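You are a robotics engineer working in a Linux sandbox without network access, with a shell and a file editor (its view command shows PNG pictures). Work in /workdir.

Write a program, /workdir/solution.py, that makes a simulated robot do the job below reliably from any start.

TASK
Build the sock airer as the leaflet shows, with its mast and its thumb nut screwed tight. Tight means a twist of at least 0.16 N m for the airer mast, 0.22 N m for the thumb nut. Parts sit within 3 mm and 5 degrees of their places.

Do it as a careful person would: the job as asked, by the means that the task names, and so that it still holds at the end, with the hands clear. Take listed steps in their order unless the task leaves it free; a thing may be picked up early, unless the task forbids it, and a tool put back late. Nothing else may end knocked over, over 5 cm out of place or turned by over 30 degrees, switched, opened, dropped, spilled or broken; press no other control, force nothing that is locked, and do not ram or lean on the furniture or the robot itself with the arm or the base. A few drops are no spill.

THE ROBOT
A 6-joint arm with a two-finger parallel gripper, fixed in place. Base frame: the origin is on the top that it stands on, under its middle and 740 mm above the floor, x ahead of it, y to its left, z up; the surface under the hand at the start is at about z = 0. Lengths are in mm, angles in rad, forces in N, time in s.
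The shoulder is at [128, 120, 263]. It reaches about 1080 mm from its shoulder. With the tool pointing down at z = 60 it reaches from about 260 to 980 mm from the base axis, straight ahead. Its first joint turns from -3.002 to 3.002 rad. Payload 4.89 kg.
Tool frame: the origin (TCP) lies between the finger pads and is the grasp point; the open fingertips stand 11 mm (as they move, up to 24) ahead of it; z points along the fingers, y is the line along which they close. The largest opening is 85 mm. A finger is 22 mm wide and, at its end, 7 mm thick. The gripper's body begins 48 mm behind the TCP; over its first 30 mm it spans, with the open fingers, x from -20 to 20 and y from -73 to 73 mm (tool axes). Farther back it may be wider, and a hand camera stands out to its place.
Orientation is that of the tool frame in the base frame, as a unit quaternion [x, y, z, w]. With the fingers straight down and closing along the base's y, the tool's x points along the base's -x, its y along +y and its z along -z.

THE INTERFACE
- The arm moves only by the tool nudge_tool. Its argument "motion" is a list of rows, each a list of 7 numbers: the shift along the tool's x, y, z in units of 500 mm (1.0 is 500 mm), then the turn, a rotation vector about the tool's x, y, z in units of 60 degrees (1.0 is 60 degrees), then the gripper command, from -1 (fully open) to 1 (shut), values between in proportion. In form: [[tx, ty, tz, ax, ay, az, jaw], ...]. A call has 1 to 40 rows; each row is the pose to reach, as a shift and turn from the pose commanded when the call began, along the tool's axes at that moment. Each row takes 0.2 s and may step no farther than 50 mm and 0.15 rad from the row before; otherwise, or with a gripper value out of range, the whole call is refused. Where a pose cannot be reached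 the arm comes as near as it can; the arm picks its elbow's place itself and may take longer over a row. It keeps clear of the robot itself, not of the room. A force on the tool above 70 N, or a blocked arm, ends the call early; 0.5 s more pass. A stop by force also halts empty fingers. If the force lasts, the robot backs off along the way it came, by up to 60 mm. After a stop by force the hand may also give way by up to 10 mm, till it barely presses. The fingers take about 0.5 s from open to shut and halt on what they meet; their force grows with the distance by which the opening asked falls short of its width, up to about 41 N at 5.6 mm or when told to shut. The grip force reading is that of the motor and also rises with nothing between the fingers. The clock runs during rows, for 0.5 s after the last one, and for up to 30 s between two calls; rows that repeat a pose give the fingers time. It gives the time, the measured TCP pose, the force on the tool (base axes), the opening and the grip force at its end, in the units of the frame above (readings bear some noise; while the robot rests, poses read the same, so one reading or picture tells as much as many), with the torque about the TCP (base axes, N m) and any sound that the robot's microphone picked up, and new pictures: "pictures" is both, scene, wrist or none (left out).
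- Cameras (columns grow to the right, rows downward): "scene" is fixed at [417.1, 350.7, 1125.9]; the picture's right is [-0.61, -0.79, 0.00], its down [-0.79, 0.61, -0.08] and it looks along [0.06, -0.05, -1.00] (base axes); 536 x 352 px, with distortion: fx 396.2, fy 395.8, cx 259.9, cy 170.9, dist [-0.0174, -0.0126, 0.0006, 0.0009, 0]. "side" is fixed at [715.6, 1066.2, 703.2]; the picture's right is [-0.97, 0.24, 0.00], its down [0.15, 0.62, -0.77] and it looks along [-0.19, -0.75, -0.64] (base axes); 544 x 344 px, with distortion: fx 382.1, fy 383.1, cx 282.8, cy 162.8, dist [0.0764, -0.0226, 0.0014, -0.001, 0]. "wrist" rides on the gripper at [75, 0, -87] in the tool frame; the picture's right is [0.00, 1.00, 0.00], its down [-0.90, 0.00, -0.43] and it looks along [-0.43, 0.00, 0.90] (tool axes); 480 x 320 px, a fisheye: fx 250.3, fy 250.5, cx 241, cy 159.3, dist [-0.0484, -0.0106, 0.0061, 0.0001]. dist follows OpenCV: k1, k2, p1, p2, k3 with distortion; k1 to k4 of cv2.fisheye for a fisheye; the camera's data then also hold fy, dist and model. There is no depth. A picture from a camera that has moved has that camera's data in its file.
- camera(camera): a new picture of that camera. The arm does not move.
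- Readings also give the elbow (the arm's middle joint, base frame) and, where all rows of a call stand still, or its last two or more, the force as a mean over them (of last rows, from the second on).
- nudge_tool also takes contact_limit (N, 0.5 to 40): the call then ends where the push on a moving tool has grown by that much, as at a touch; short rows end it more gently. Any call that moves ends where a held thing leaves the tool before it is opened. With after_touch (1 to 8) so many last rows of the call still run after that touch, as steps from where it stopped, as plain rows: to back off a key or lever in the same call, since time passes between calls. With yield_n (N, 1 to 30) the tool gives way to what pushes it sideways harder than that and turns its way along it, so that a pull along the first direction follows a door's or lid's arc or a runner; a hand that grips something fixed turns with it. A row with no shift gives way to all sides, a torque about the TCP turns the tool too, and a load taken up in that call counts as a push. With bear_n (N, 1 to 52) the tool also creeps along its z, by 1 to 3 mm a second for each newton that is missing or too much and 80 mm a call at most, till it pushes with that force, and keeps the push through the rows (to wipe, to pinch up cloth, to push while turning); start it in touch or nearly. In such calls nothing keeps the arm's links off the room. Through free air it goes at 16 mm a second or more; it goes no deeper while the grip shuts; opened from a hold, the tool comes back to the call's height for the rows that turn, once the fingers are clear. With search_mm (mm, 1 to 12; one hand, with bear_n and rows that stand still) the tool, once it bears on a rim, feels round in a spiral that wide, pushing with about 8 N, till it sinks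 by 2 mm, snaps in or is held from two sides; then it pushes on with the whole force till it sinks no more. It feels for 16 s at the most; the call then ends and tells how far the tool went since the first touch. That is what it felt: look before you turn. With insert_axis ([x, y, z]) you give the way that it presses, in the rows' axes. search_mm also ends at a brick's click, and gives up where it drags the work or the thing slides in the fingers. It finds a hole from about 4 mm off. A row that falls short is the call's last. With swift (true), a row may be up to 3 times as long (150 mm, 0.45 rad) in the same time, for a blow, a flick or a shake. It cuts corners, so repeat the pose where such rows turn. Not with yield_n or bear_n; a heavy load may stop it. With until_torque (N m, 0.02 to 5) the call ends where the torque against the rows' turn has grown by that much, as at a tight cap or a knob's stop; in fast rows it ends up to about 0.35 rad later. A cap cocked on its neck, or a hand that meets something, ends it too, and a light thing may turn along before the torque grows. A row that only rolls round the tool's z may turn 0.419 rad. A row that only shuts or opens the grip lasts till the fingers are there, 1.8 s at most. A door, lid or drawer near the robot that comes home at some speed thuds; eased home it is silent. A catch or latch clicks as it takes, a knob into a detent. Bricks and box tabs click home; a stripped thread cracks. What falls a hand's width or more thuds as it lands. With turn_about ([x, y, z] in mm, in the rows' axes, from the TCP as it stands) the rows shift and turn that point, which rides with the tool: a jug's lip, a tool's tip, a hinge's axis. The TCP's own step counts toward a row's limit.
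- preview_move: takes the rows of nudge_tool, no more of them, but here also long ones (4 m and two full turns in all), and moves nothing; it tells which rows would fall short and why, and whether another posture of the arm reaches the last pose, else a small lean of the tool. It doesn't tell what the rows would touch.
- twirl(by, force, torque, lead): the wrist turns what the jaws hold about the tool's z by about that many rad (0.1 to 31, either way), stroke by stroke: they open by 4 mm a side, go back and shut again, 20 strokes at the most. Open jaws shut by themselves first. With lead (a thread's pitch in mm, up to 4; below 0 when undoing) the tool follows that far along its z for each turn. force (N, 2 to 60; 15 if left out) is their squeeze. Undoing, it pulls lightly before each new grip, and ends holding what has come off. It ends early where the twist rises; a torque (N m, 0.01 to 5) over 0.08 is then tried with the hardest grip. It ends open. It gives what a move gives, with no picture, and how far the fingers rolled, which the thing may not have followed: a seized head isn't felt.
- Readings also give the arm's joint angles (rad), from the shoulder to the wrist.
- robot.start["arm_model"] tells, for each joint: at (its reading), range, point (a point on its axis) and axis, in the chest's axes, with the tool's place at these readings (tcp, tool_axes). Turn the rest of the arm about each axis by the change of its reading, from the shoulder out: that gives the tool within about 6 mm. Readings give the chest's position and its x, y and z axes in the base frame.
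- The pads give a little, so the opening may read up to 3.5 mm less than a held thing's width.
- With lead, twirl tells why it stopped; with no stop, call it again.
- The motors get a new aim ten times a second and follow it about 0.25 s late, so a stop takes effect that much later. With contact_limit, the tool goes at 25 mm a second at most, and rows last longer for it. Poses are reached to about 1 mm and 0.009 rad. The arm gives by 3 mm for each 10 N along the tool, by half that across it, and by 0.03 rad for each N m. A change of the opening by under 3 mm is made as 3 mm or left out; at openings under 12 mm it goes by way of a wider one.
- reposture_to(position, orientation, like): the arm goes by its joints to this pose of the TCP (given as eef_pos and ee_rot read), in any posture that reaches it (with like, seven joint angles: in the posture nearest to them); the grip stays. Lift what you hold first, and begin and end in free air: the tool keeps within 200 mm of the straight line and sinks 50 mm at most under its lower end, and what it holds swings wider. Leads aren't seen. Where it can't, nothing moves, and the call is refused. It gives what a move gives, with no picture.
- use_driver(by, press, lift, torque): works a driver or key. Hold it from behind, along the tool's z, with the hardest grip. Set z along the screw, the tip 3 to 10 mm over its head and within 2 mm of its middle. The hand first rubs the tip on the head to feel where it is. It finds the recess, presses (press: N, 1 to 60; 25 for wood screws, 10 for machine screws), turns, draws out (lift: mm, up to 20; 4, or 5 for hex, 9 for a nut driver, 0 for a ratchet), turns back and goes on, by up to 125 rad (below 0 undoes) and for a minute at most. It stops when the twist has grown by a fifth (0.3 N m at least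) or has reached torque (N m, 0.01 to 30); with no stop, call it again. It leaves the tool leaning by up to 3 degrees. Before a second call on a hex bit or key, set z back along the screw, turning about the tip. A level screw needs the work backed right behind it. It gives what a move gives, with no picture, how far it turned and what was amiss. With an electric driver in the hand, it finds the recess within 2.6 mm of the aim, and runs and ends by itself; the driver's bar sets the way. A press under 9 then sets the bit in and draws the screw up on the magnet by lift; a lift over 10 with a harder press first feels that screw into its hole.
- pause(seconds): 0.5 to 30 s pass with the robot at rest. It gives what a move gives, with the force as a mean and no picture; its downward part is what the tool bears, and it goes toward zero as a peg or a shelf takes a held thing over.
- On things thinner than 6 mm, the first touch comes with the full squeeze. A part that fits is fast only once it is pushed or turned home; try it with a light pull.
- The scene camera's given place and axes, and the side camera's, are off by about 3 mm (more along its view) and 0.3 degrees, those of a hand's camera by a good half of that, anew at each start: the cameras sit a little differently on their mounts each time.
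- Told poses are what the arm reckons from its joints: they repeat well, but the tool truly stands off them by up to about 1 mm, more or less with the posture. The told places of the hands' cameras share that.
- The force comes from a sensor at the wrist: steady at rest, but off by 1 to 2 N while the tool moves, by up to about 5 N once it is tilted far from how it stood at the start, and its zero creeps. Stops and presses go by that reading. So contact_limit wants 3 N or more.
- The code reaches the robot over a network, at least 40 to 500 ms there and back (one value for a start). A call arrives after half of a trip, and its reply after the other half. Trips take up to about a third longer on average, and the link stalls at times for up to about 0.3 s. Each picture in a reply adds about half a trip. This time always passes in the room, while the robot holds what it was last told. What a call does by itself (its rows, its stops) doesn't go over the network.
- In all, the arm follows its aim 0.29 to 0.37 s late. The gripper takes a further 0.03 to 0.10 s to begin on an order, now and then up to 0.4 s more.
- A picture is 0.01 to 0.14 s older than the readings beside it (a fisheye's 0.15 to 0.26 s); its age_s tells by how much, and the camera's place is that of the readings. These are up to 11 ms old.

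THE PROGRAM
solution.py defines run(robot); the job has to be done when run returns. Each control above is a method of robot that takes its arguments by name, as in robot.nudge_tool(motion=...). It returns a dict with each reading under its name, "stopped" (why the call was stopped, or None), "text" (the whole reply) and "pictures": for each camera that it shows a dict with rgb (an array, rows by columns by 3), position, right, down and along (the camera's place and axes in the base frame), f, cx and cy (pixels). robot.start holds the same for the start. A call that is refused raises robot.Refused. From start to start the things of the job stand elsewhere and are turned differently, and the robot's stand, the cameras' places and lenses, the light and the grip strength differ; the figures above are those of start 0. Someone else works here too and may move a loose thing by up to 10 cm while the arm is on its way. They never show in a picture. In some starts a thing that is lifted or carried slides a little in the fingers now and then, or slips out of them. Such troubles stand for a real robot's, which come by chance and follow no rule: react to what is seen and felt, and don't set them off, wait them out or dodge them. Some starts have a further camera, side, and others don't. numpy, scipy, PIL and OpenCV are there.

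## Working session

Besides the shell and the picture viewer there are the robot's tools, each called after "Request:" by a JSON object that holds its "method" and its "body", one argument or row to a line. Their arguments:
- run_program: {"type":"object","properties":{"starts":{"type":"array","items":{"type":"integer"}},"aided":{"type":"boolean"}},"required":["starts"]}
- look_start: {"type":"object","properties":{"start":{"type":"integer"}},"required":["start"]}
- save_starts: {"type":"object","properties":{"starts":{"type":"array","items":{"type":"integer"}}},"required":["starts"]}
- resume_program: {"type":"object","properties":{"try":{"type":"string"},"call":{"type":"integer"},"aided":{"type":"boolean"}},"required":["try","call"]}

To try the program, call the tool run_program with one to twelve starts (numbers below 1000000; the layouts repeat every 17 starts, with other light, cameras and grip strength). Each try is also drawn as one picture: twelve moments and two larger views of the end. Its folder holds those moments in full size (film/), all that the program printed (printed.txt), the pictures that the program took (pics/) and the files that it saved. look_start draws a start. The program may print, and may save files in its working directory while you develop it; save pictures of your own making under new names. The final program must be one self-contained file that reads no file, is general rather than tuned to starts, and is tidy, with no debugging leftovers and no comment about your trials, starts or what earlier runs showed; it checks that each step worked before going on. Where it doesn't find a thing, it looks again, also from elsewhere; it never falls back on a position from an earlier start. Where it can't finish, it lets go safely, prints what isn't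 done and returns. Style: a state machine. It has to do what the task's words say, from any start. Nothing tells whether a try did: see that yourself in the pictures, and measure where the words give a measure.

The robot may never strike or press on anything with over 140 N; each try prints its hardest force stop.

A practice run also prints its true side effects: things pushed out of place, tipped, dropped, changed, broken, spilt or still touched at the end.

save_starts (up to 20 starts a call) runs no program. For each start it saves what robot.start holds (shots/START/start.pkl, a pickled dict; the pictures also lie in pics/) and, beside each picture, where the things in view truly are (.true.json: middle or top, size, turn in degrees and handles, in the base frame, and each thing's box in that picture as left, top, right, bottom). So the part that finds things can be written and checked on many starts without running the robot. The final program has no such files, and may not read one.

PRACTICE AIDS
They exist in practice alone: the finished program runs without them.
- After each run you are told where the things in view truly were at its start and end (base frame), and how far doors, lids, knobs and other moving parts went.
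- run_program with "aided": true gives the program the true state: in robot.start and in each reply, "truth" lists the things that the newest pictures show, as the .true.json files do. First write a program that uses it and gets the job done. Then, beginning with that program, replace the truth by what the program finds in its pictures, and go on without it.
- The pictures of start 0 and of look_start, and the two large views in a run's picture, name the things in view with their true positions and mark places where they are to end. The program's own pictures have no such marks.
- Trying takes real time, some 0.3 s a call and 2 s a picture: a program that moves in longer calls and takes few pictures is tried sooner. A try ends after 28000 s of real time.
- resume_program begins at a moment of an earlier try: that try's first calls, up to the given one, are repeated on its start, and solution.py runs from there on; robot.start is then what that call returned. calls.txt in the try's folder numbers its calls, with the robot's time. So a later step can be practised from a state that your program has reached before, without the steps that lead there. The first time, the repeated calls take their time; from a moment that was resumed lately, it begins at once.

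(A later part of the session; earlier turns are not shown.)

```bash
cd /workdir
grep -v "^    view" runs/031_start23/log.txt | awk '/^LOOK crown/{p=1} p' | head -75 | cut -c1-170
```

```text
LOOK crown call 76 t 219
      fit crown 0.67 192 moved [-0.77  4.82  1.09] [-0.4 -0.5  0. ] at [ 603.4 -418.8    1.1]
      fit crown 0.67 191 moved [ 0.06 -0.07  0.46] [0. 0. 0.] at [ 603.5 -418.8    0.5]
      fit crown 0.98 280 moved [-0.03 -0.    0.  ] [0.  0.  0.2] at [ 603.5 -418.8    0.5]
      fit crown 0.72 204 moved [-0.   -0.02  0.  ] [0.  0.  0.2] at [ 603.5 -418.9    0.5]
      fit crown 0.66 189 moved [0. 0. 0.] [0.  0.  0.6] at [ 603.5 -418.8    0.5]
      fit crown 0.66 189 moved [0. 0. 0.] [ 0.   0.  -0.7] at [ 603.5 -418.8    0.5]
      fit crown 0.77 219 moved [-0.01 -0.    0.  ] [0.  0.  3.1] at [ 603.5 -418.8    0.5]
GRASP crown call 78 t 221
      fit crown 0.99 283 moved [0.09 0.18 0.01] [-0.1 -0.1 -0. ] at [ 603.5 -418.7    0.5]
      fit crown 0.99 283 moved [-0.06  0.04  0.47] [0. 0. 0.] at [ 603.5 -418.6    0.5]
      fit crown 0.66 189 moved [-0.01  0.02  0.  ] [ 0.   0.  -0.5] at [ 603.5 -418.6    0.5]
      fit crown 0.73 208 moved [-0.01 -0.01  0.  ] [0.  0.  2.7] at [ 603.5 -418.6    0.5]
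      fit crown 0.99 283 moved [0. 0. 0.] [ 0.  0. -0.] at [ 603.5 -418.6    0.5]
      fit crown 0.74 210 moved [-0.01 -0.    0.  ] [ 0.   0.  -1.7] at [ 603.5 -418.6    0.5]
      fit crown 0.68 195 moved [0. 0. 0.] [0.  0.  0.5] at [ 603.5 -418.6    0.5]
  TROUBLE Slipped('it slipped out of the fingers')
    #84 nudge_tool [603.5, -418.6, 103.8] F [-0.3, -0.4, -0.5] w 18.5 | stopped in row 4: the held thing left the tool; the commanded pose is now t 
    grip [ 0.   0.  23.4] [ 0.  0. -1.] open 78 cost 0.0 w 18.5 aside False
RECOVER crown call 84 t 227
SEEK crown call 86 t 229
      fit crown 0.56 160 moved [-1.27  0.79  1.54] [-0.2  0.1  0. ] at [ 680.5 -430.9    1.5]
      fit crown 0.56 161 moved [-0.21 -0.31  0.3 ] [0. 0. 0.] at [ 680.3 -431.2    0.3]
      fit crown 0.57 162 moved [0.01 0.01 0.  ] [ 0.  0. -3.] at [ 680.4 -431.2    0.3]
      fit crown 0.56 159 moved [-0.   -0.01  0.  ] [0.  0.  0.3] at [ 680.3 -431.2    0.3]
      fit crown 0.56 160 moved [-0.03 -0.01  0.  ] [ 0.  0. -5.] at [ 680.3 -431.2    0.3]
      fit crown 0.56 159 moved [-0.01 -0.02  0.  ] [0.  0.  3.7] at [ 680.3 -431.2    0.3]
      fit crown 0.57 162 moved [0.01 0.   0.  ] [0.  0.  8.8] at [ 680.3 -431.2    0.3]
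      fit crown 0.56 160 moved [1.26 2.89 1.54] [-0.2  0.1  0. ] at [ 680.5 -430.9    1.5]
      fit crown 0.56 161 moved [-0.21 -0.3   0.29] [0. 0. 0.] at [ 680.3 -431.2    0.3]
      fit crown 0.56 160 moved [-0.03 -0.01  0.  ] [ 0.   0.  -3.4] at [ 680.3 -431.2    0.3]
      fit crown 0.56 159 moved [-0.01 -0.01  0.  ] [0.  0.  0.9] at [ 680.3 -431.2    0.3]
      fit crown 0.56 159 moved [-0.02 -0.02  0.  ] [ 0.   0.  -4.7] at [ 680.3 -431.2    0.3]
      fit crown 0.56 160 moved [-0.02 -0.01  0.  ] [0.  0.  3.7] at [ 680.3 -431.2    0.3]
      fit crown 0.56 161 moved [ 0.01 -0.    0.  ] [0.  0.  8.8] at [ 680.3 -431.2    0.3]
LOOK crown call 100 t 247
      fit crown 0.57 163 moved [0.11 0.35 0.91] [-0.4  0.4 -0. ] at [ 680.5 -430.8    1.2]
      fit crown 0.56 161 moved [-0.03 -0.18  0.48] [0. 0. 0.] at [ 680.4 -431.     0.5]
      fit crown 0.56 161 moved [-0.02 -0.    0.  ] [ 0.   0.  -0.6] at [ 680.4 -431.     0.5]
      fit crown 0.57 163 moved [-0.02 -0.01  0.  ] [0.  0.  4.8] at [ 680.4 -431.     0.5]
      fit crown 0.57 163 moved [-0.02  0.01  0.  ] [ 0.   0.  -8.9] at [ 680.4 -431.     0.5]
      fit crown 0.57 162 moved [-0. -0.  0.] [0.  0.  0.1] at [ 680.4 -431.     0.5]
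      fit crown 0.58 165 moved [ 0.01 -0.01  0.  ] [  0.    0.  -10.4] at [ 680.4 -431.     0.5]
GRASP crown call 102 t 248
      fit crown 0.58 164 moved [0.18 0.23 0.52] [-0.2  0.1 -0. ] at [ 680.6 -430.8    1. ]
      fit crown 0.58 165 moved [-0.04 -0.06  0.84] [0. 0. 0.] at [ 680.6 -430.9    0.8]
      fit crown 0.58 164 moved [0.   0.01 0.  ] [0.  0.  1.4] at [ 680.6 -430.8    0.8]
      fit crown 0.59 169 moved [0.01 0.03 0.  ] [0.  0.  2.3] at [ 680.6 -430.8    0.8]
      fit crown 0.57 163 moved [-0. -0.  0.] [0.  0.  0.2] at [ 680.6 -430.9    0.8]
      fit crown 0.57 162 moved [-0.02 -0.02  0.  ] [ 0.   0.  -1.4] at [ 680.6 -430.9    0.8]
      fit crown 0.57 164 moved [-0.    0.01  0.  ] [ 0.   0.  -1.6] at [ 680.6 -430.8    0.8]
    grip [ 0.   0.  23.4] [ 0.  0. -1.] open 78 cost 0.0 w 58.0 aside False
AIM crown call 108 t 255
      fit crown 0.51 115 moved [0.65 0.15 0.17] [ 0.  -0.  -0.2] at [ 510.1 -263.1  255.5]
      fit crown 0.51 116 moved [0.76 0.14 0.3 ] [ 0.1 -0.  -0.2] at [ 510.2 -263.1  255.6]
      fit crown 0.51 115 moved [0.7  0.14 8.24] [ 0.  -0.  -0.2] at [ 510.2 -263.1  255.5]
      fit crown 0.24 58 moved [-2.78 -0.02  5.8 ] [-0.  -3.  -0.5] at [ 506.7 -263.3  245.1]
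      fit foot 1.00 146 moved [ 0.44 -0.02  0.  ] [0. 0. 0.] at [ 508.8 -263.9    0. ]
    grip [-0.59 -0.3  23.23] [ 0. -0. -1.] seat [ 508.77 -263.91  171.  ]
INSERT crown call 110 t 260
    #120 nudge_tool [508.5, -264.0, 195.5] F [0.0, -0.6, 0.6] w 58.0 | stopped in row 12: the force on the tool changed by as much as was asked; t 
    over seat 1.3 miss [0.27 0.09]
RELEASE crown call 120 t 271
CHECK crown call 122 t 273
      fit crown 0.55 158 moved [-0.07 -0.18  1.51] [-0.2  0.4 -1.5] at [ 508.7 -264.1  172.5]
    vs truth [ 0.8 -0.1  0.5] tilt 180 foot [-0.2  0.1  0. ] tilt 0
CHOOSE crown call 123 t 273
LOOK arm call 123 t 274
      fit arm 0.86 238 moved [-0.28  0.96  0.  ] [0. 0. 1.] at [ 356.6 -362.9   22.5]
GRASP arm call 125 t 277
      fit arm 0.93 258 moved [-0.04 -0.29  0.  ] [ 0.   0.  -0.3] at [ 356.6 -363.2   22.5]
    grip [25.   0.  43.5] [ 0.  0. -1.] open 26 cost 1.5 w 8.1 aside False
AIM arm call 131 t 283
      fit tang 0.98 93 moved [ 0.32  0.1  -0.  ] [-0.  0.  0.] at [ 477.1 -254.5  220.1]
      fit foot 0.99 143 moved [-0.23  0.02  0.  ] [0. 0. 0.] at [ 508.5 -263.9    0. ]
```

```bash
cd /workdir && for s in 25 31; do echo == $s; grep -v "^    view" runs/031_start$s/log.txt | awk '/^GRASP disc/{p=1} p' | head -42 | cut -c1-200; done
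```

```text
== 25
GRASP disc call 228 t 510
      fit disc 0.83 116 moved [-0.02 -0.05  0.6 ] [ 1.3 -0.4 -0. ] at [578.8 299.3   0.9]
      fit disc 0.81 113 moved [0.02 0.02 0.65] [0. 0. 0.] at [578.8 299.3   0.7]
    grip [ 0.65  2.41 23.53] [-0.04 -0.13 -0.99] open 74 cost 0.5 w 53.2 aside False
AIM disc call 234 t 519
      fit disc 0.79 89 moved [-0.94  0.19  0.25] [ 0.1 -0.  -0. ] at [495.1  91.5 255.2]
      fit disc 0.81 91 moved [-1.05 -0.1   0.85] [ 1.1 -0.3 -0. ] at [495.   91.2 255.8]
      fit disc 0.82 92 moved [-0.96  0.2   8.33] [ 1.5 -0.4 -0. ] at [495.   91.5 255.3]
      fit disc 0.47 56 moved [0.27 2.6  7.34] [-1.6  0.5  0. ] at [496.3  93.9 246.3]
      fit foot 1.00 95 moved [0.09 0.44 0.  ] [0. 0. 0.] at [495.8  89.    0. ]
    grip [ 1.59  2.27 23.27] [-0.04 -0.14 -0.99] seat [495.8   89.03 209.  ]
INSERT disc call 236 t 523
    #239 nudge_tool [497.9, 91.2, 233.8] F [0.1, -0.6, 2.4] w 53.2 | stopped in row 6: the force on the tool changed by as much as was asked; th 
    #240 nudge_tool [496.9, 91.0, 233.1] F [1.4, 0.7, 1.0] w 52.4 | stopped in row 3: it sank and bears again, or is held from two sides; the c // mean force: [-0.65, 0.22, 4.53] / the tool went since
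    over seat 0.8 miss [-0.31 -0.14]
RELEASE disc call 240 t 551
CHECK disc call 242 t 554
      fit disc 0.83 114 moved [-0.67 -1.36  5.05] [ 0.5 -0.3  0. ] at [495.1  87.7 214. ]
  TROUBLE Trouble('it has not stayed in its seat')
    vs truth [-1.9 -1.4  4. ] tilt 0 foot [-1.2 -1.   0. ] tilt 0
RECOVER disc call 243 t 555
LOOK disc call 245 t 556
      fit disc 0.84 119 moved [ 0.92 -0.15 -1.01] [ 0.5 -0.2  0. ] at [496.1  87.5 213. ]
GRASP disc call 247 t 559
      fit disc 0.96 136 moved [ 0.14 -0.67  0.11] [-1.   0.7  0. ] at [496.2  86.8 213.1]
  TROUBLE Trouble('the fingers did not get round it')
    grip [ 0.   0.  23.7] [ 0.  0. -1.] open 74 cost 0.4 w 28.8 aside False
RECOVER disc call 252 t 568
LOOK disc call 255 t 575
      fit disc 0.97 128 moved [1.31 1.6  0.11] [ 1.8  1.7 -0. ] at [497.5  88.4 213.3]
GRASP disc call 257 t 578
      fit disc 0.85 119 moved [-0.48 -0.45 -0.26] [-1.2 -0.6  0. ] at [497.  88. 213.]
  TROUBLE Slipped('it slipped out of the fingers')
    #263 nudge_tool [491.6, 93.7, 322.4] F [-0.8, 0.2, -0.7] w 0.0 | stopped in row 4: the held thing left the tool; the commanded pose is now t 
    grip [-1.84  1.84 25.03] [ 0.1  -0.1  -0.99] open 74 cost 0.9 w 0.0 aside False
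RECOVER disc call 263 t 588
SEEK disc call 265 t 589
      fit disc 0.00 0 moved [0. 0. 0.] [0. 0. 0.] at [573.1 189.2   0. ]
      fit disc 0.00 0 moved [0. 0. 0.] [0. 0. 0.] at [573.1 189.2   0. ]
  TROUBLE Trouble('the disc is nowhere to be seen')
RECOVER disc call 280 t 613
SEEK disc call 282 t 615
== 31
GRASP disc call 254 t 557
      fit disc 0.85 118 moved [-0.16  0.48  0.34] [ 0.5 -0.8  0. ] at [605.4 277.7   0.4]
      fit disc 0.84 117 moved [-0.04 -0.03  0.33] [0. 0. 0.] at [605.4 277.7   0.3]
    grip [ 0.65  2.41 23.53] [-0.04 -0.13 -0.99] open 74 cost 0.5 w 54.0 aside False
AIM disc call 260 t 567
      fit disc 0.81 92 moved [-1.64 -0.16 -0.01] [ 0. -0. -0.] at [627.3  95.8 253.8]
      fit disc 0.81 92 moved [-1.64 -0.1  -0.1 ] [ 0.6 -0.2 -0. ] at [627.3  95.8 253.7]
      fit foot 0.98 98 moved [0.   0.42 0.  ] [0. 0. 0.] at [629.5  95.2   0. ]
    grip [ 2.3   2.59 23.49] [-0.04 -0.13 -0.99] seat [629.5   95.23 209.  ]
INSERT disc call 262 t 571
    #265 nudge_tool [631.5, 98.7, 238.2] F [-1.2, 1.5, -0.2] w 54.0 | stopped in row 6: the force on the tool changed by as much as was asked; th 
    #266 nudge_tool [630.7, 98.2, 234.6] F [1.0, 2.5, 0.7] w 54.0 | stopped in row 3: it sank and bears again, or is held from two sides; the c // mean force: [-1.69, 1.48, 4.28] / the tool went since
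    over seat 2.1 miss [-1.    0.63]
RELEASE disc call 266 t 600
CHECK disc call 268 t 603
      fit disc 0.83 114 moved [-1.02  0.18  4.58] [ 0.6 -0.3  0. ] at [628.5  95.4 213.6]
  TROUBLE Trouble('it has not stayed in its seat')
    vs truth [-1.5 -0.6  3.6] tilt 0 foot [-0.5 -1.8  0. ] tilt 0
RECOVER disc call 269 t 604
LOOK disc call 271 t 605
      fit disc 0.83 118 moved [ 1.27 -1.78  0.47] [ 0.1 -0.   0. ] at [629.8  93.6 214.1]
GRASP disc call 273 t 607
      fit disc 0.92 131 moved [-0.72  0.33 -0.68] [-1.4  0.  -0. ] at [629.   94.  213.4]
  TROUBLE Trouble('the fingers did not get round it')
    grip [ 0.   0.  23.7] [ 0.  0. -1.] open 74 cost 0.4 w 29.6 aside False
RECOVER disc call 278 t 615
LOOK disc call 281 t 623
      fit disc 0.96 124 moved [2.64 0.88 0.14] [ 2.9  1.8 -0. ] at [631.7  94.8 213.5]
GRASP disc call 283 t 626
      fit disc 0.86 121 moved [-0.2  -0.53 -0.38] [-1.7 -1.7 -0. ] at [631.5  94.3 213.1]
  TROUBLE Trouble('the fingers did not get round it')
    grip [-2.25  1.3  25.03] [ 0.12 -0.07 -0.99] open 74 cost 0.9 w 29.2 aside False
RECOVER disc call 288 t 638
LOOK disc call 291 t 645
      fit disc 0.94 124 moved [1.8  1.9  1.47] [-1.  2.  0.] at [633.3  96.2 214.6]
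GRASP disc call 295 t 654
      fit disc 0.85 120 moved [-2.55  1.88 -2.65] [ 0.1 -1.4  0. ] at [630.7  98.1 212. ]
  TROUBLE Trouble('the fingers did not get round it')
    grip [ 0.   0.  23.7] [ 0.  0. -1.] open 74 cost 0.4 w 29.2 aside False
RECOVER disc call 300 t 668
LOOK disc call 303 t 675
      fit disc 0.77 111 moved [ 0.29 -0.36  0.15] [ 0.3  0.  -0. ] at [631.   97.7 212.1]
```

```bash
cd /workdir && cat build.sh && wc -l src/*.py
```

```text
#!/bin/bash
cd /workdir
cat src/kin.py src/vision.py src/parts.py src/plan.py src/hand.py src/job.py > solution.py
[ "$1" = debug ] && cat src/debug.py >> solution.py
python3 -c "import solution" && wc -l solution.py
   88 src/debug.py
  122 src/hand.py
  471 src/job.py
  153 src/kin.py
  257 src/parts.py
  310 src/plan.py
  329 src/vision.py
   52 src/x_arm.py
    1 src/x_model.py
   13 src/x_util.py
 1796 total
```

```bash
cd /workdir && cat src/job.py
```

```text
# ---------------------------------------------------------------- the job

@dataclass
class Fitting:
    """How a part goes on: heights of its origin when set down and of the rim that it has to pass,
    the force and width with which it is felt in, and how far the hand stands back to see past it."""
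    height: float
    rim: float
    force: float
    width: float
    peek: float = 0.0


@dataclass
class Thread:
    """How a part is screwed on: the TCP's height over its origin, and the twist to give it, in N m."""
    hold: float
    opening: float
    torque: float


FITTINGS = {DISH: Fitting(SEAT[DISH], STUD_TOP, 6, 3, 35), MAST: Fitting(42, STUD_TOP, 8, 4),
            CROWN: Fitting(SEAT[CROWN], MAST_TOP, 6, 3), ARM: Fitting(SEAT[ARM], SEAT[ARM] + TANG, 4, 2, 15),
            DISC: Fitting(SEAT[DISC], MAST_TOP, 5, 3), NUT: Fitting(226, MAST_TOP, 6, 3)}
THREADS = {MAST: Thread(144, 40, 0.24), NUT: Thread(28, 48, 0.3)}
AWKWARD, TRIES_PER_GRASP, PATIENCE = 4.0, 3, 14


State = Enum("State", "SURVEY CALIBRATE CHOOSE SEEK LOOK GRASP SET_ASIDE AIM INSERT RELEASE CHECK SCREW "
                      "RECOVER GIVE_UP DONE")


class Missing(Trouble):
    """A part is not where it was."""

    def __init__(self, part):
        super().__init__(f"the {part.kind.name} is not where it was")
        self.part = part


class Job:
    """The state machine. Each state is the method of its name and gives the next state."""

    def __init__(self, robot):
        self.robot, self.hand = robot, Hand(robot)
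        self.room = Room(self.hand.kinematics)
        self.part, self.missing = self.room.foot, None
        self.grip, self.seat, self.aside = None, None, False
        self.shunned, self.moved_aside, self.misses = [], set(), 0

    def run(self):
        state = State.SURVEY
        while state is not State.DONE:
            try:
                state = getattr(self, state.name.lower())()
            except (Trouble, self.robot.Refused) as trouble:
                print(f"{state.name.lower()}, {self.part.kind.name}: {trouble}")
                state = self.after(trouble, state)

    def after(self, trouble, state):
        """The state that deals with a trouble."""
        self.part.troubles += 1
        if state is State.GIVE_UP:
            return State.DONE
        if isinstance(trouble, Slipped) and state is State.INSERT:
            return State.RELEASE
        if isinstance(trouble, Slipped):
            self.missing, self.part.pose = self.part, self.load_pose().at_height(0)
        elif isinstance(trouble, Missing):
            self.missing = trouble.part
        elif state in (State.AIM, State.INSERT):
            self.misses += 1
            self.aside = self.aside or self.misses >= TRIES_PER_GRASP
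        return State.RECOVER if self.part.troubles < PATIENCE else State.GIVE_UP

    # ------------------------------------------------------------ moving and looking

    def space(self, opening=None):
        if self.hand.holding:
            return self.room.space(self.grip.width, self.part, self.grip.pose.inv())
        return self.room.space(opening or self.hand.opening)

    def go(self, goal, opening=None):
        """Takes the hand to a pose by a clear way."""
        route = self.space(opening).route(self.hand.pose, goal)
        if route is None:
            raise Trouble("there is no clear way")
        if opening and not self.hand.holding:
            self.hand.opening = opening
        self.hand.move(*route)

    def rise(self):
        self.hand.move(self.space().way_up(self.hand.pose, SKY)[1])

    def over(self, point, height, leans=(0.0,), yaws=YAWS):
        """The easiest pose that points the hand at a place from a height."""
        space, poses = self.space(), [pointing_down(yaw, lean) for lean in leans for yaw in yaws]
        poses = [Pose(point - R[:, 2] * (height - point[2]) / -R[2, 2], R) for R in poses]
        return min(poses, key=lambda pose: space.cost(pose, 3) + 0.1 * pose.gap(self.hand.pose)[1])

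    def overview(self):
        """Views from high over the work, taken on the line from the robot to where the scene camera looks."""
        camera, origin = told_camera(self.robot.start["pictures"]["scene"]), self.hand.kinematics.origin
        way = bearing(camera.p - camera.R[:, 2] * camera.p[2] / camera.R[2, 2] - origin)
        views = [self.hand.scene_view()]
        for reach, side in ((430, 1), (430, -1), (720, -1), (720, 1)):
            self.go(Pose(origin + reach * heading(way), pointing_down(way + side * math.pi / 2)).at_height(SKY),
                    FULL_OPENING)
            views.append(self.hand.wrist_view())
        return views + [self.hand.scene_view()]

    def load_pose(self):
        return self.hand.pose @ self.grip.pose.inv()

    def unhidden(self, view, part):
        """A view without the load, and without what stands higher than a part."""
        bodies = [other.pose(other.kind.points) for other in self.room.others(part)
                  if other.pose.p[2] > part.pose.p[2] + 9 and not (self.hand.holding and other is self.part)]
        if self.hand.holding and part is not self.part:
            bodies.append(self.load_pose()(self.part.kind.points))
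        return view.without(bodies)

    def sightings(self, views, part, spotter=spot):
        """Where some views suggest that a part lies, the likeliest first, leaving out what is accounted for."""
        fixed, others = columns(STAND + self.room.backdrop), self.room.others(part)
        twins = [other.pose(other.kind.points) for other in others if other.kind is part.kind and self.room.frame]
        others = [other for other in others if not (other.fitted and (part.fitted or other.pose.p[2] > 100))]
        found = [(score - np.linalg.norm(pose.p - view.camera.p) / 3000, Part(part.kind, pose))
                 for view in views for score, pose in spotter(view.without(twins), part.kind)]
        return [self.room.rested(seen) for _, seen in sorted(found, key=lambda pair: -pair[0])
                if distances(fixed, seen.middle[None]).min() > 0 and not any(o.covers(seen.middle) for o in others)]

    def recognise(self, part, view, known=True):
        """Measures a loose part in a close view, where it was or wherever else that view shows it.

        Gives how far it was off, sideways.
        """
        clear, before = self.unhidden(view, part), part.middle
        fit = fit_loose(clear, part.kind, part.pose)
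        if not (known and fit.good()):
            guesses = self.sightings([view], part)[:16 if part.kind is ARM else 3]
            fit = best_fit([fit] + [fit_loose(clear, part.kind, guess) for guess in guesses])
        if not fit.good():
            raise Missing(part)
        part.pose = fit.pose
        return math.hypot(*(part.middle - before)[:2])

    def confirm(self, part, guess):
        """Looks closely, and from the side, at a place where a part may lie."""
        if part is self.room.foot:
            self.room.move_airer(guess.p)
            self.go(self.over(part.middle, SKY), FULL_OPENING)
            self.measure_airer(self.hand.wrist_view())
        else:
            part.pose = guess
            yaws = [bearing(guess.R[:, 1]) + off for off in (0, 0.4, -0.4, 3.1, 2.7, 3.5)] if part.kind is ARM else YAWS
            self.go(self.over(part.middle, 150, (0, 0.5, -0.5), yaws), FULL_OPENING)
            self.recognise(part, self.hand.wrist_view(), known=False)

    def measure_airer(self, view):
        foot = self.room.foot
        fit = fit_shape(self.unhidden(view, foot), FOOT.shape, foot.pose, (15, 15, 0, 0, 0, 0))
        if not fit.good():
            raise Missing(foot)
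        self.room.move_airer(fit.pose.p)

    def measure_crown(self, view):
        crown = self.room.crown
        shape = crown_shape(tuple(self.room.open_pockets()))
        fit = fit_shape(self.unhidden(view, crown), shape, crown.pose, (3, 3, 0.5, 0.03, 0.03, 0.15), NEAR,
                        crown.pose.shifted(12 * UP))
        if not fit.good():
            raise Trouble("the crown is not seen on the mast")
        self.room.move_crown(fit.pose)

    def measure_load(self, view):
        """Measures the part in the fingers. One that has slid far in them is to be laid down and taken anew."""
        guess = view.tool @ self.grip.pose.inv()
        fit = fit_held(view, self.part.kind, guess)
        if not fit.good():
            raise Trouble("it is not seen in the fingers")
        self.grip = replace(self.grip, pose=fit.pose.inv() @ view.tool)
        if fit.pose.gap(guess)[1] > 0.14:
            self.aside = True
            raise Trouble("it has swung in the fingers")

    def see_seated(self, part, play):
        """Measures a part on the airer, from other sides if it does not show from here."""
        for attempt in range(3):
            if attempt:
                yaw = bearing(self.hand.pose.R[:, 0]) + 2
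                self.go(self.over(part.middle, part.pose.p[2] + part.kind.height + 70, yaws=(yaw, yaw + 0.5)))
            view = self.hand.wrist_view()
            fit = fit_seated(self.unhidden(view, part), part.kind, part.pose, play)
            if fit.good():
                return fit
        part.fitted = False
        raise Missing(part)

    # ------------------------------------------------------------ where parts go

    def seats(self, part):
        """The poses that a part may be set down in, each with a cost."""
        axis = self.room.foot.pose.at_height(FITTINGS[part.kind].height).p
        if part.kind is ARM:
            return self.room.pocket_seats()
        if part.kind is CROWN:
            blind = self.hand.kinematics.swivel(axis)
            return [(0, Pose(axis, turn((blind + pocket_angle(i + 0.5)) * UP))) for i in range(POCKETS)]
        return [(0, Pose(axis, turn(yaw * UP))) for yaw in YAWS]

    def plan_grasp(self):
        """Picks the grasp, and decides whether the part has to be laid down elsewhere first."""
        part, room, near = self.part, self.room, self.hand.pose
        cost, grasp = (BLOCKED, None) if self.aside else room.best_grasp(part, self.seats(part), near, self.shunned)
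        if cost >= BLOCKED or (cost > AWKWARD and part.kind is not ARM and part not in self.moved_aside):
            other_cost, other = room.best_grasp(part, room.resting_places(part), near, self.shunned)
            if other_cost < cost - 2:
                self.aside, grasp = True, other
        self.grip = grasp

    def height_over_seat(self):
        return self.load_pose().p[2] - self.seat.p[2]

    # ------------------------------------------------------------ the states

    def survey(self):
        """Finds the kit and what stands round it."""
        hand, room, origin = self.hand, self.room, self.hand.kinematics.origin
        hand.move(Pose(origin + 430 * heading(bearing(hand.pose.p - origin)), hand.pose.R).at_height(SKY))
        views = self.overview()
        for part in room.parts:
            part.pose = None
        for part in sorted(room.parts, key=lambda part: (part.kind is not ARM, part.kind is NUT)):
            found = self.sightings(views, part, spot_racked if part.kind is ARM else spot)
            if found:
                part.pose = found[0]
            elif part.kind in (ARM, FOOT):
                raise Trouble(f"no {part.kind.name} was found")
            if part is room.of_kind(ARM)[-1]:
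                room.furnish(views)
        return State.CALIBRATE

    def calibrate(self):
        """Finds how the hand's camera sits, from views of the foot from several sides."""
        foot, views = self.room.foot, []
        ahead = self.hand.kinematics.swivel(foot.pose.p)
        for yaw, lean, height in ((1.0, 0, 130), (2.1, -0.3, 200), (3.1, 0.35, 120), (4.2, -0.2, 100), (5.3, 0, 180)):
            pose = self.over(foot.pose.p, height, [lean], [ahead + yaw])
            self.go(pose if self.space().cost(pose, 2) < 2 else self.over(foot.pose.p, height + 30), FULL_OPENING)
            views.append(self.hand.wrist_view())
        places = [fit_shape(view, FOOT.shape, foot.pose, (15, 15, 0, 0, 0, 0)).pose.p for view in views]
        correction, fit = fit_mount(views, FOOT.shape, Pose(np.median(places, 0)))
        if not fit.good(0.5):
            raise Missing(foot)
        self.hand.mount = self.hand.mount @ correction
        self.room.move_airer(fit.pose.p)
        return State.CHOOSE

    def choose(self):
        """Takes up the next part in the leaflet's order."""
        room = self.room
        loose = [part for part in room.parts if not part.fitted]
        if not loose:
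            self.rise()
            return State.DONE
        self.part, self.aside, self.shunned = loose[0], False, []
        if self.part.kind is ARM:
            self.part = min((part for part in loose if part.kind is ARM),
                            key=lambda part: np.linalg.norm(part.middle - room.foot.pose.p))
            for later in loose:
                if len(room.open_pockets()) == POCKETS and later.kind is not ARM and later.pose is not None \
                        and later not in self.moved_aside and room.cost_under_arms(later) > AWKWARD:
                    self.part, self.aside = later, True
        self.missing = self.part if self.part.pose is None else None
        return State.SEEK if self.missing else State.LOOK

    def seek(self):
        """Looks for a missing part from above, then closely where it may lie, nearest to its last place first."""
        part, dish, tried = self.missing, self.room.of_kind(DISH)[0], []
        last, marker = part.pose, dish if part is self.room.foot and dish.fitted else part
        guesses = self.sightings(self.overview(), marker)
        for guess in sorted(guesses, key=lambda guess: bool(last) and math.hypot(*(guess.p - last.p)[:2]) > 220):
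            place = Part(part.kind, guess).middle
            if len(tried) < 4 and all(np.linalg.norm(place - old) > 45 for old in tried):
                tried.append(place)
                with contextlib.suppress(Trouble):
                    self.confirm(part, guess)
                    self.missing = None
                    return self.resume()
        if part is self.room.foot:
            self.room.move_airer(last.p)
        part.pose = last
        raise Trouble(f"the {part.kind.name} is nowhere to be seen")

    def look(self):
        """Measures the part from above, from over its likely grasp if it has one."""
        part = self.part
        self.plan_grasp()
        if self.grip:
            self.go(backed(part.pose @ self.grip.pose, HOVER), self.grip.opening)
        else:
            self.go(self.over(part.middle, 150, (0, 0.5, -0.5)), FULL_OPENING)
        if self.recognise(part, self.hand.wrist_view()) > 25:
            raise Trouble("it has moved")
        return State.GRASP

    def grasp(self):
        """Takes the part, after a last look at it between the open fingers."""
        hand, part = self.hand, self.part
        self.plan_grasp()
        if self.grip is None:
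            raise Trouble("there is no room to take it")
        tool = part.pose @ self.grip.pose
        self.go(backed(tool, HOVER), self.grip.opening)
        blocked = hand.touch(backed(tool, 4))
        if self.recognise(part, hand.wrist_view()) > 4:
            raise Trouble("it has moved")
        tool = part.pose @ self.grip.pose
        if not blocked and hand.touch(tool):
            hand.move(backed(hand.pose, 1))
        if hand.pose.gap(tool)[0] > 3.5 or not hand.shut_on(self.grip.width):
            self.shunned.append(self.grip)
            raise Trouble("the fingers did not get round it")
        on_airer = math.hypot(*(part.pose.p - self.room.foot.pose.p)[:2]) < 30
        lifted = hand.pose.shifted(max(LIFT, on_airer * (FITTINGS[part.kind].rim + 10 - part.pose.p[2])) * UP)
        hand.move(lifted, backed(lifted, HOVER - LIFT))
        self.misses = 0
        return State.SET_ASIDE if self.aside else State.AIM

    def set_aside(self):
        """Lays the part down where it is easy to take."""
        hand, part = self.hand, self.part
        self.seat = self.room.best_seat(part, self.grip, self.room.resting_places(part))[1]
        if self.seat is None:
            raise Trouble("there is no room to lay it down")
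        tool = self.seat @ self.grip.pose
        self.go(tool.shifted(HOVER * UP))
        for _ in range(2):
            hand.touch(tool.shifted(-2 * UP), 4)
            if self.height_over_seat() < 2:
                break
        if self.height_over_seat() > 30:
            raise Trouble("something is in the way")
        hand.open_to(self.grip.opening)
        part.pose = self.seat
        part.troubles += 1
        self.moved_aside.add(part)
        hand.move(backed(hand.pose, HOVER))
        return State.CHOOSE if part.troubles < PATIENCE else State.GIVE_UP

    def aim(self):
        """Brings the part over the airer, and measures both in one picture."""
        part, fitting = self.part, FITTINGS[self.part.kind]
        seat = self.room.best_seat(part, self.grip, self.seats(part))[1]
        if seat is None:
            raise Trouble("its seat cannot be reached")
        hover = seat.at_height(fitting.rim + 25) @ self.grip.pose
        upright = Pose(hover.p, turn(shortest_turn(hover.R[:, 2], -UP)) @ hover.R)
        self.go(hover.toward(upright, 0.6) @ Pose(-fitting.peek * EX))
        view = self.hand.wrist_view()
        self.measure_load(view)
        self.measure_airer(view)
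        if part.kind is ARM:
            self.measure_crown(view)
        self.seat = self.room.best_seat(part, self.grip, [(cost + option.gap(seat)[1], option)
                                                          for cost, option in self.seats(part)])[1]
        return State.INSERT

    def insert(self):
        """Lowers the part onto its seat, feeling for the way where it lands on a rim."""
        hand, fitting = self.hand, FITTINGS[self.part.kind]
        home, lead, up = self.seat @ self.grip.pose, self.grip.pose.inv().p, self.seat.R[:, 2]
        over_rim = home.shifted((fitting.rim - fitting.height + 2) * up)
        self.go(over_rim.shifted(15 * UP))
        if hand.touch(over_rim, 6) and hand.pose.gap(over_rim)[0] > 1.5:
            raise Trouble("it meets the rim too early")
        for _ in range(3 if self.part.kind is ARM else 1):
            hand.settle(over_rim, lead, 0.25 if self.part.kind is ARM else 0.5)
            landed = hand.touch(home.shifted(-4 * up), 4)
            if self.height_over_seat() < fitting.rim - fitting.height - 3:
                break
            if self.part.kind is ARM:
                hand.move(hand.pose.shifted(2 * up))
        if not landed:
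            raise Trouble("it met no seat")
        for _ in range(3):
            before = self.height_over_seat()
            if before < 1.5 or hand.search(-up, fitting.force, fitting.width) and self.height_over_seat() < 6:
                return State.RELEASE
            if self.height_over_seat() > before - 1.5:
                break
        if self.height_over_seat() > 2:
            raise Trouble(f"it stays {self.height_over_seat():.0f} mm over its seat")
        return State.RELEASE

    def release(self):
        hand, part = self.hand, self.part
        hand.open_to(self.grip.opening)
        self.room.build_in(part, self.seat)
        hand.move(backed(hand.pose, 50))
        return State.CHECK

    def check(self):
        """Sees that the part sits where it was put."""
        part = self.part
        fit = self.see_seated(part, 3.0)
        offset = Part(part.kind, fit.pose).middle - part.middle
        if part.kind is CROWN:
            self.room.move_crown(fit.pose)
        if offset[2] > (6 if part.kind is ARM else 4.5) or np.linalg.norm(offset) > 14:
            part.pose, part.fitted = fit.pose, False
            raise Trouble("it has not stayed in its seat")
        return State.SCREW if part.kind in THREADS else State.CHOOSE

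    def screw(self):
        """Turns the mast or the nut from above till it is tight."""
        hand, part, thread = self.hand, self.part, THREADS[self.part.kind]
        self.go(self.over(self.room.foot.pose.p, MAST_TOP + 60), thread.opening)
        self.measure_airer(hand.wrist_view())
        tool = Pose(self.room.foot.pose.p, hand.pose.R).at_height(part.pose.p[2] + thread.hold)
        hand.move(tool.at_height(hand.pose.p[2]))
        if hand.touch(tool) and hand.pose.gap(tool)[0] > 4:
            raise Trouble("the fingers did not get round it")
        hand.settle(tool, np.zeros(3), 0.4)
        for _ in range(5):
            rolled, tight = hand.twirl(31, thread.torque)
            part.pose = part.pose.at_height(max(part.pose.p[2] - PITCH * rolled / (2 * math.pi), SEAT[part.kind]))
            if tight:
                break
        hand.open_to(thread.opening)
        hand.move(hand.pose.at_height(MAST_TOP + 60))
        if not tight:
            raise Trouble("it does not become tight")
        self.measure_airer(hand.wrist_view())
        standing = self.see_seated(part, 0.3).pose.p[2] - SEAT[part.kind]
        if standing > 3.5:
            raise Trouble(f"it is tight {standing:.0f} mm over its seat")
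        part.pose = part.pose.at_height(SEAT[part.kind])
        return State.CHOOSE

    def recover(self):
        """Gets the hand clear after a trouble."""
        hand = self.hand
        if not hand.holding:
            hand.open_to(max(hand.opening, self.grip.opening if self.grip else FULL_OPENING))
        self.hand.move(self.space().way_up(hand.pose, min(hand.pose.p[2] + HOVER, SKY))[1])
        return State.SEEK if self.missing else self.resume()

    def resume(self):
        """The state that carries the work on."""
        if self.part is self.room.foot:
            return State.CALIBRATE if self.room.fixtures and self.part.pose else State.SURVEY
        if self.hand.holding:
            return State.SET_ASIDE if self.aside else State.AIM
        if self.part.fitted:
            return State.SCREW if self.part.kind in THREADS else State.CHOOSE
        return State.LOOK

    def give_up(self):
        print("not done:", ", ".join(part.kind.name for part in self.room.parts if not part.fitted))
        if self.hand.holding:
            self.set_aside()
        self.rise()
        return State.DONE


def run(robot):
    Job(robot).run()
```

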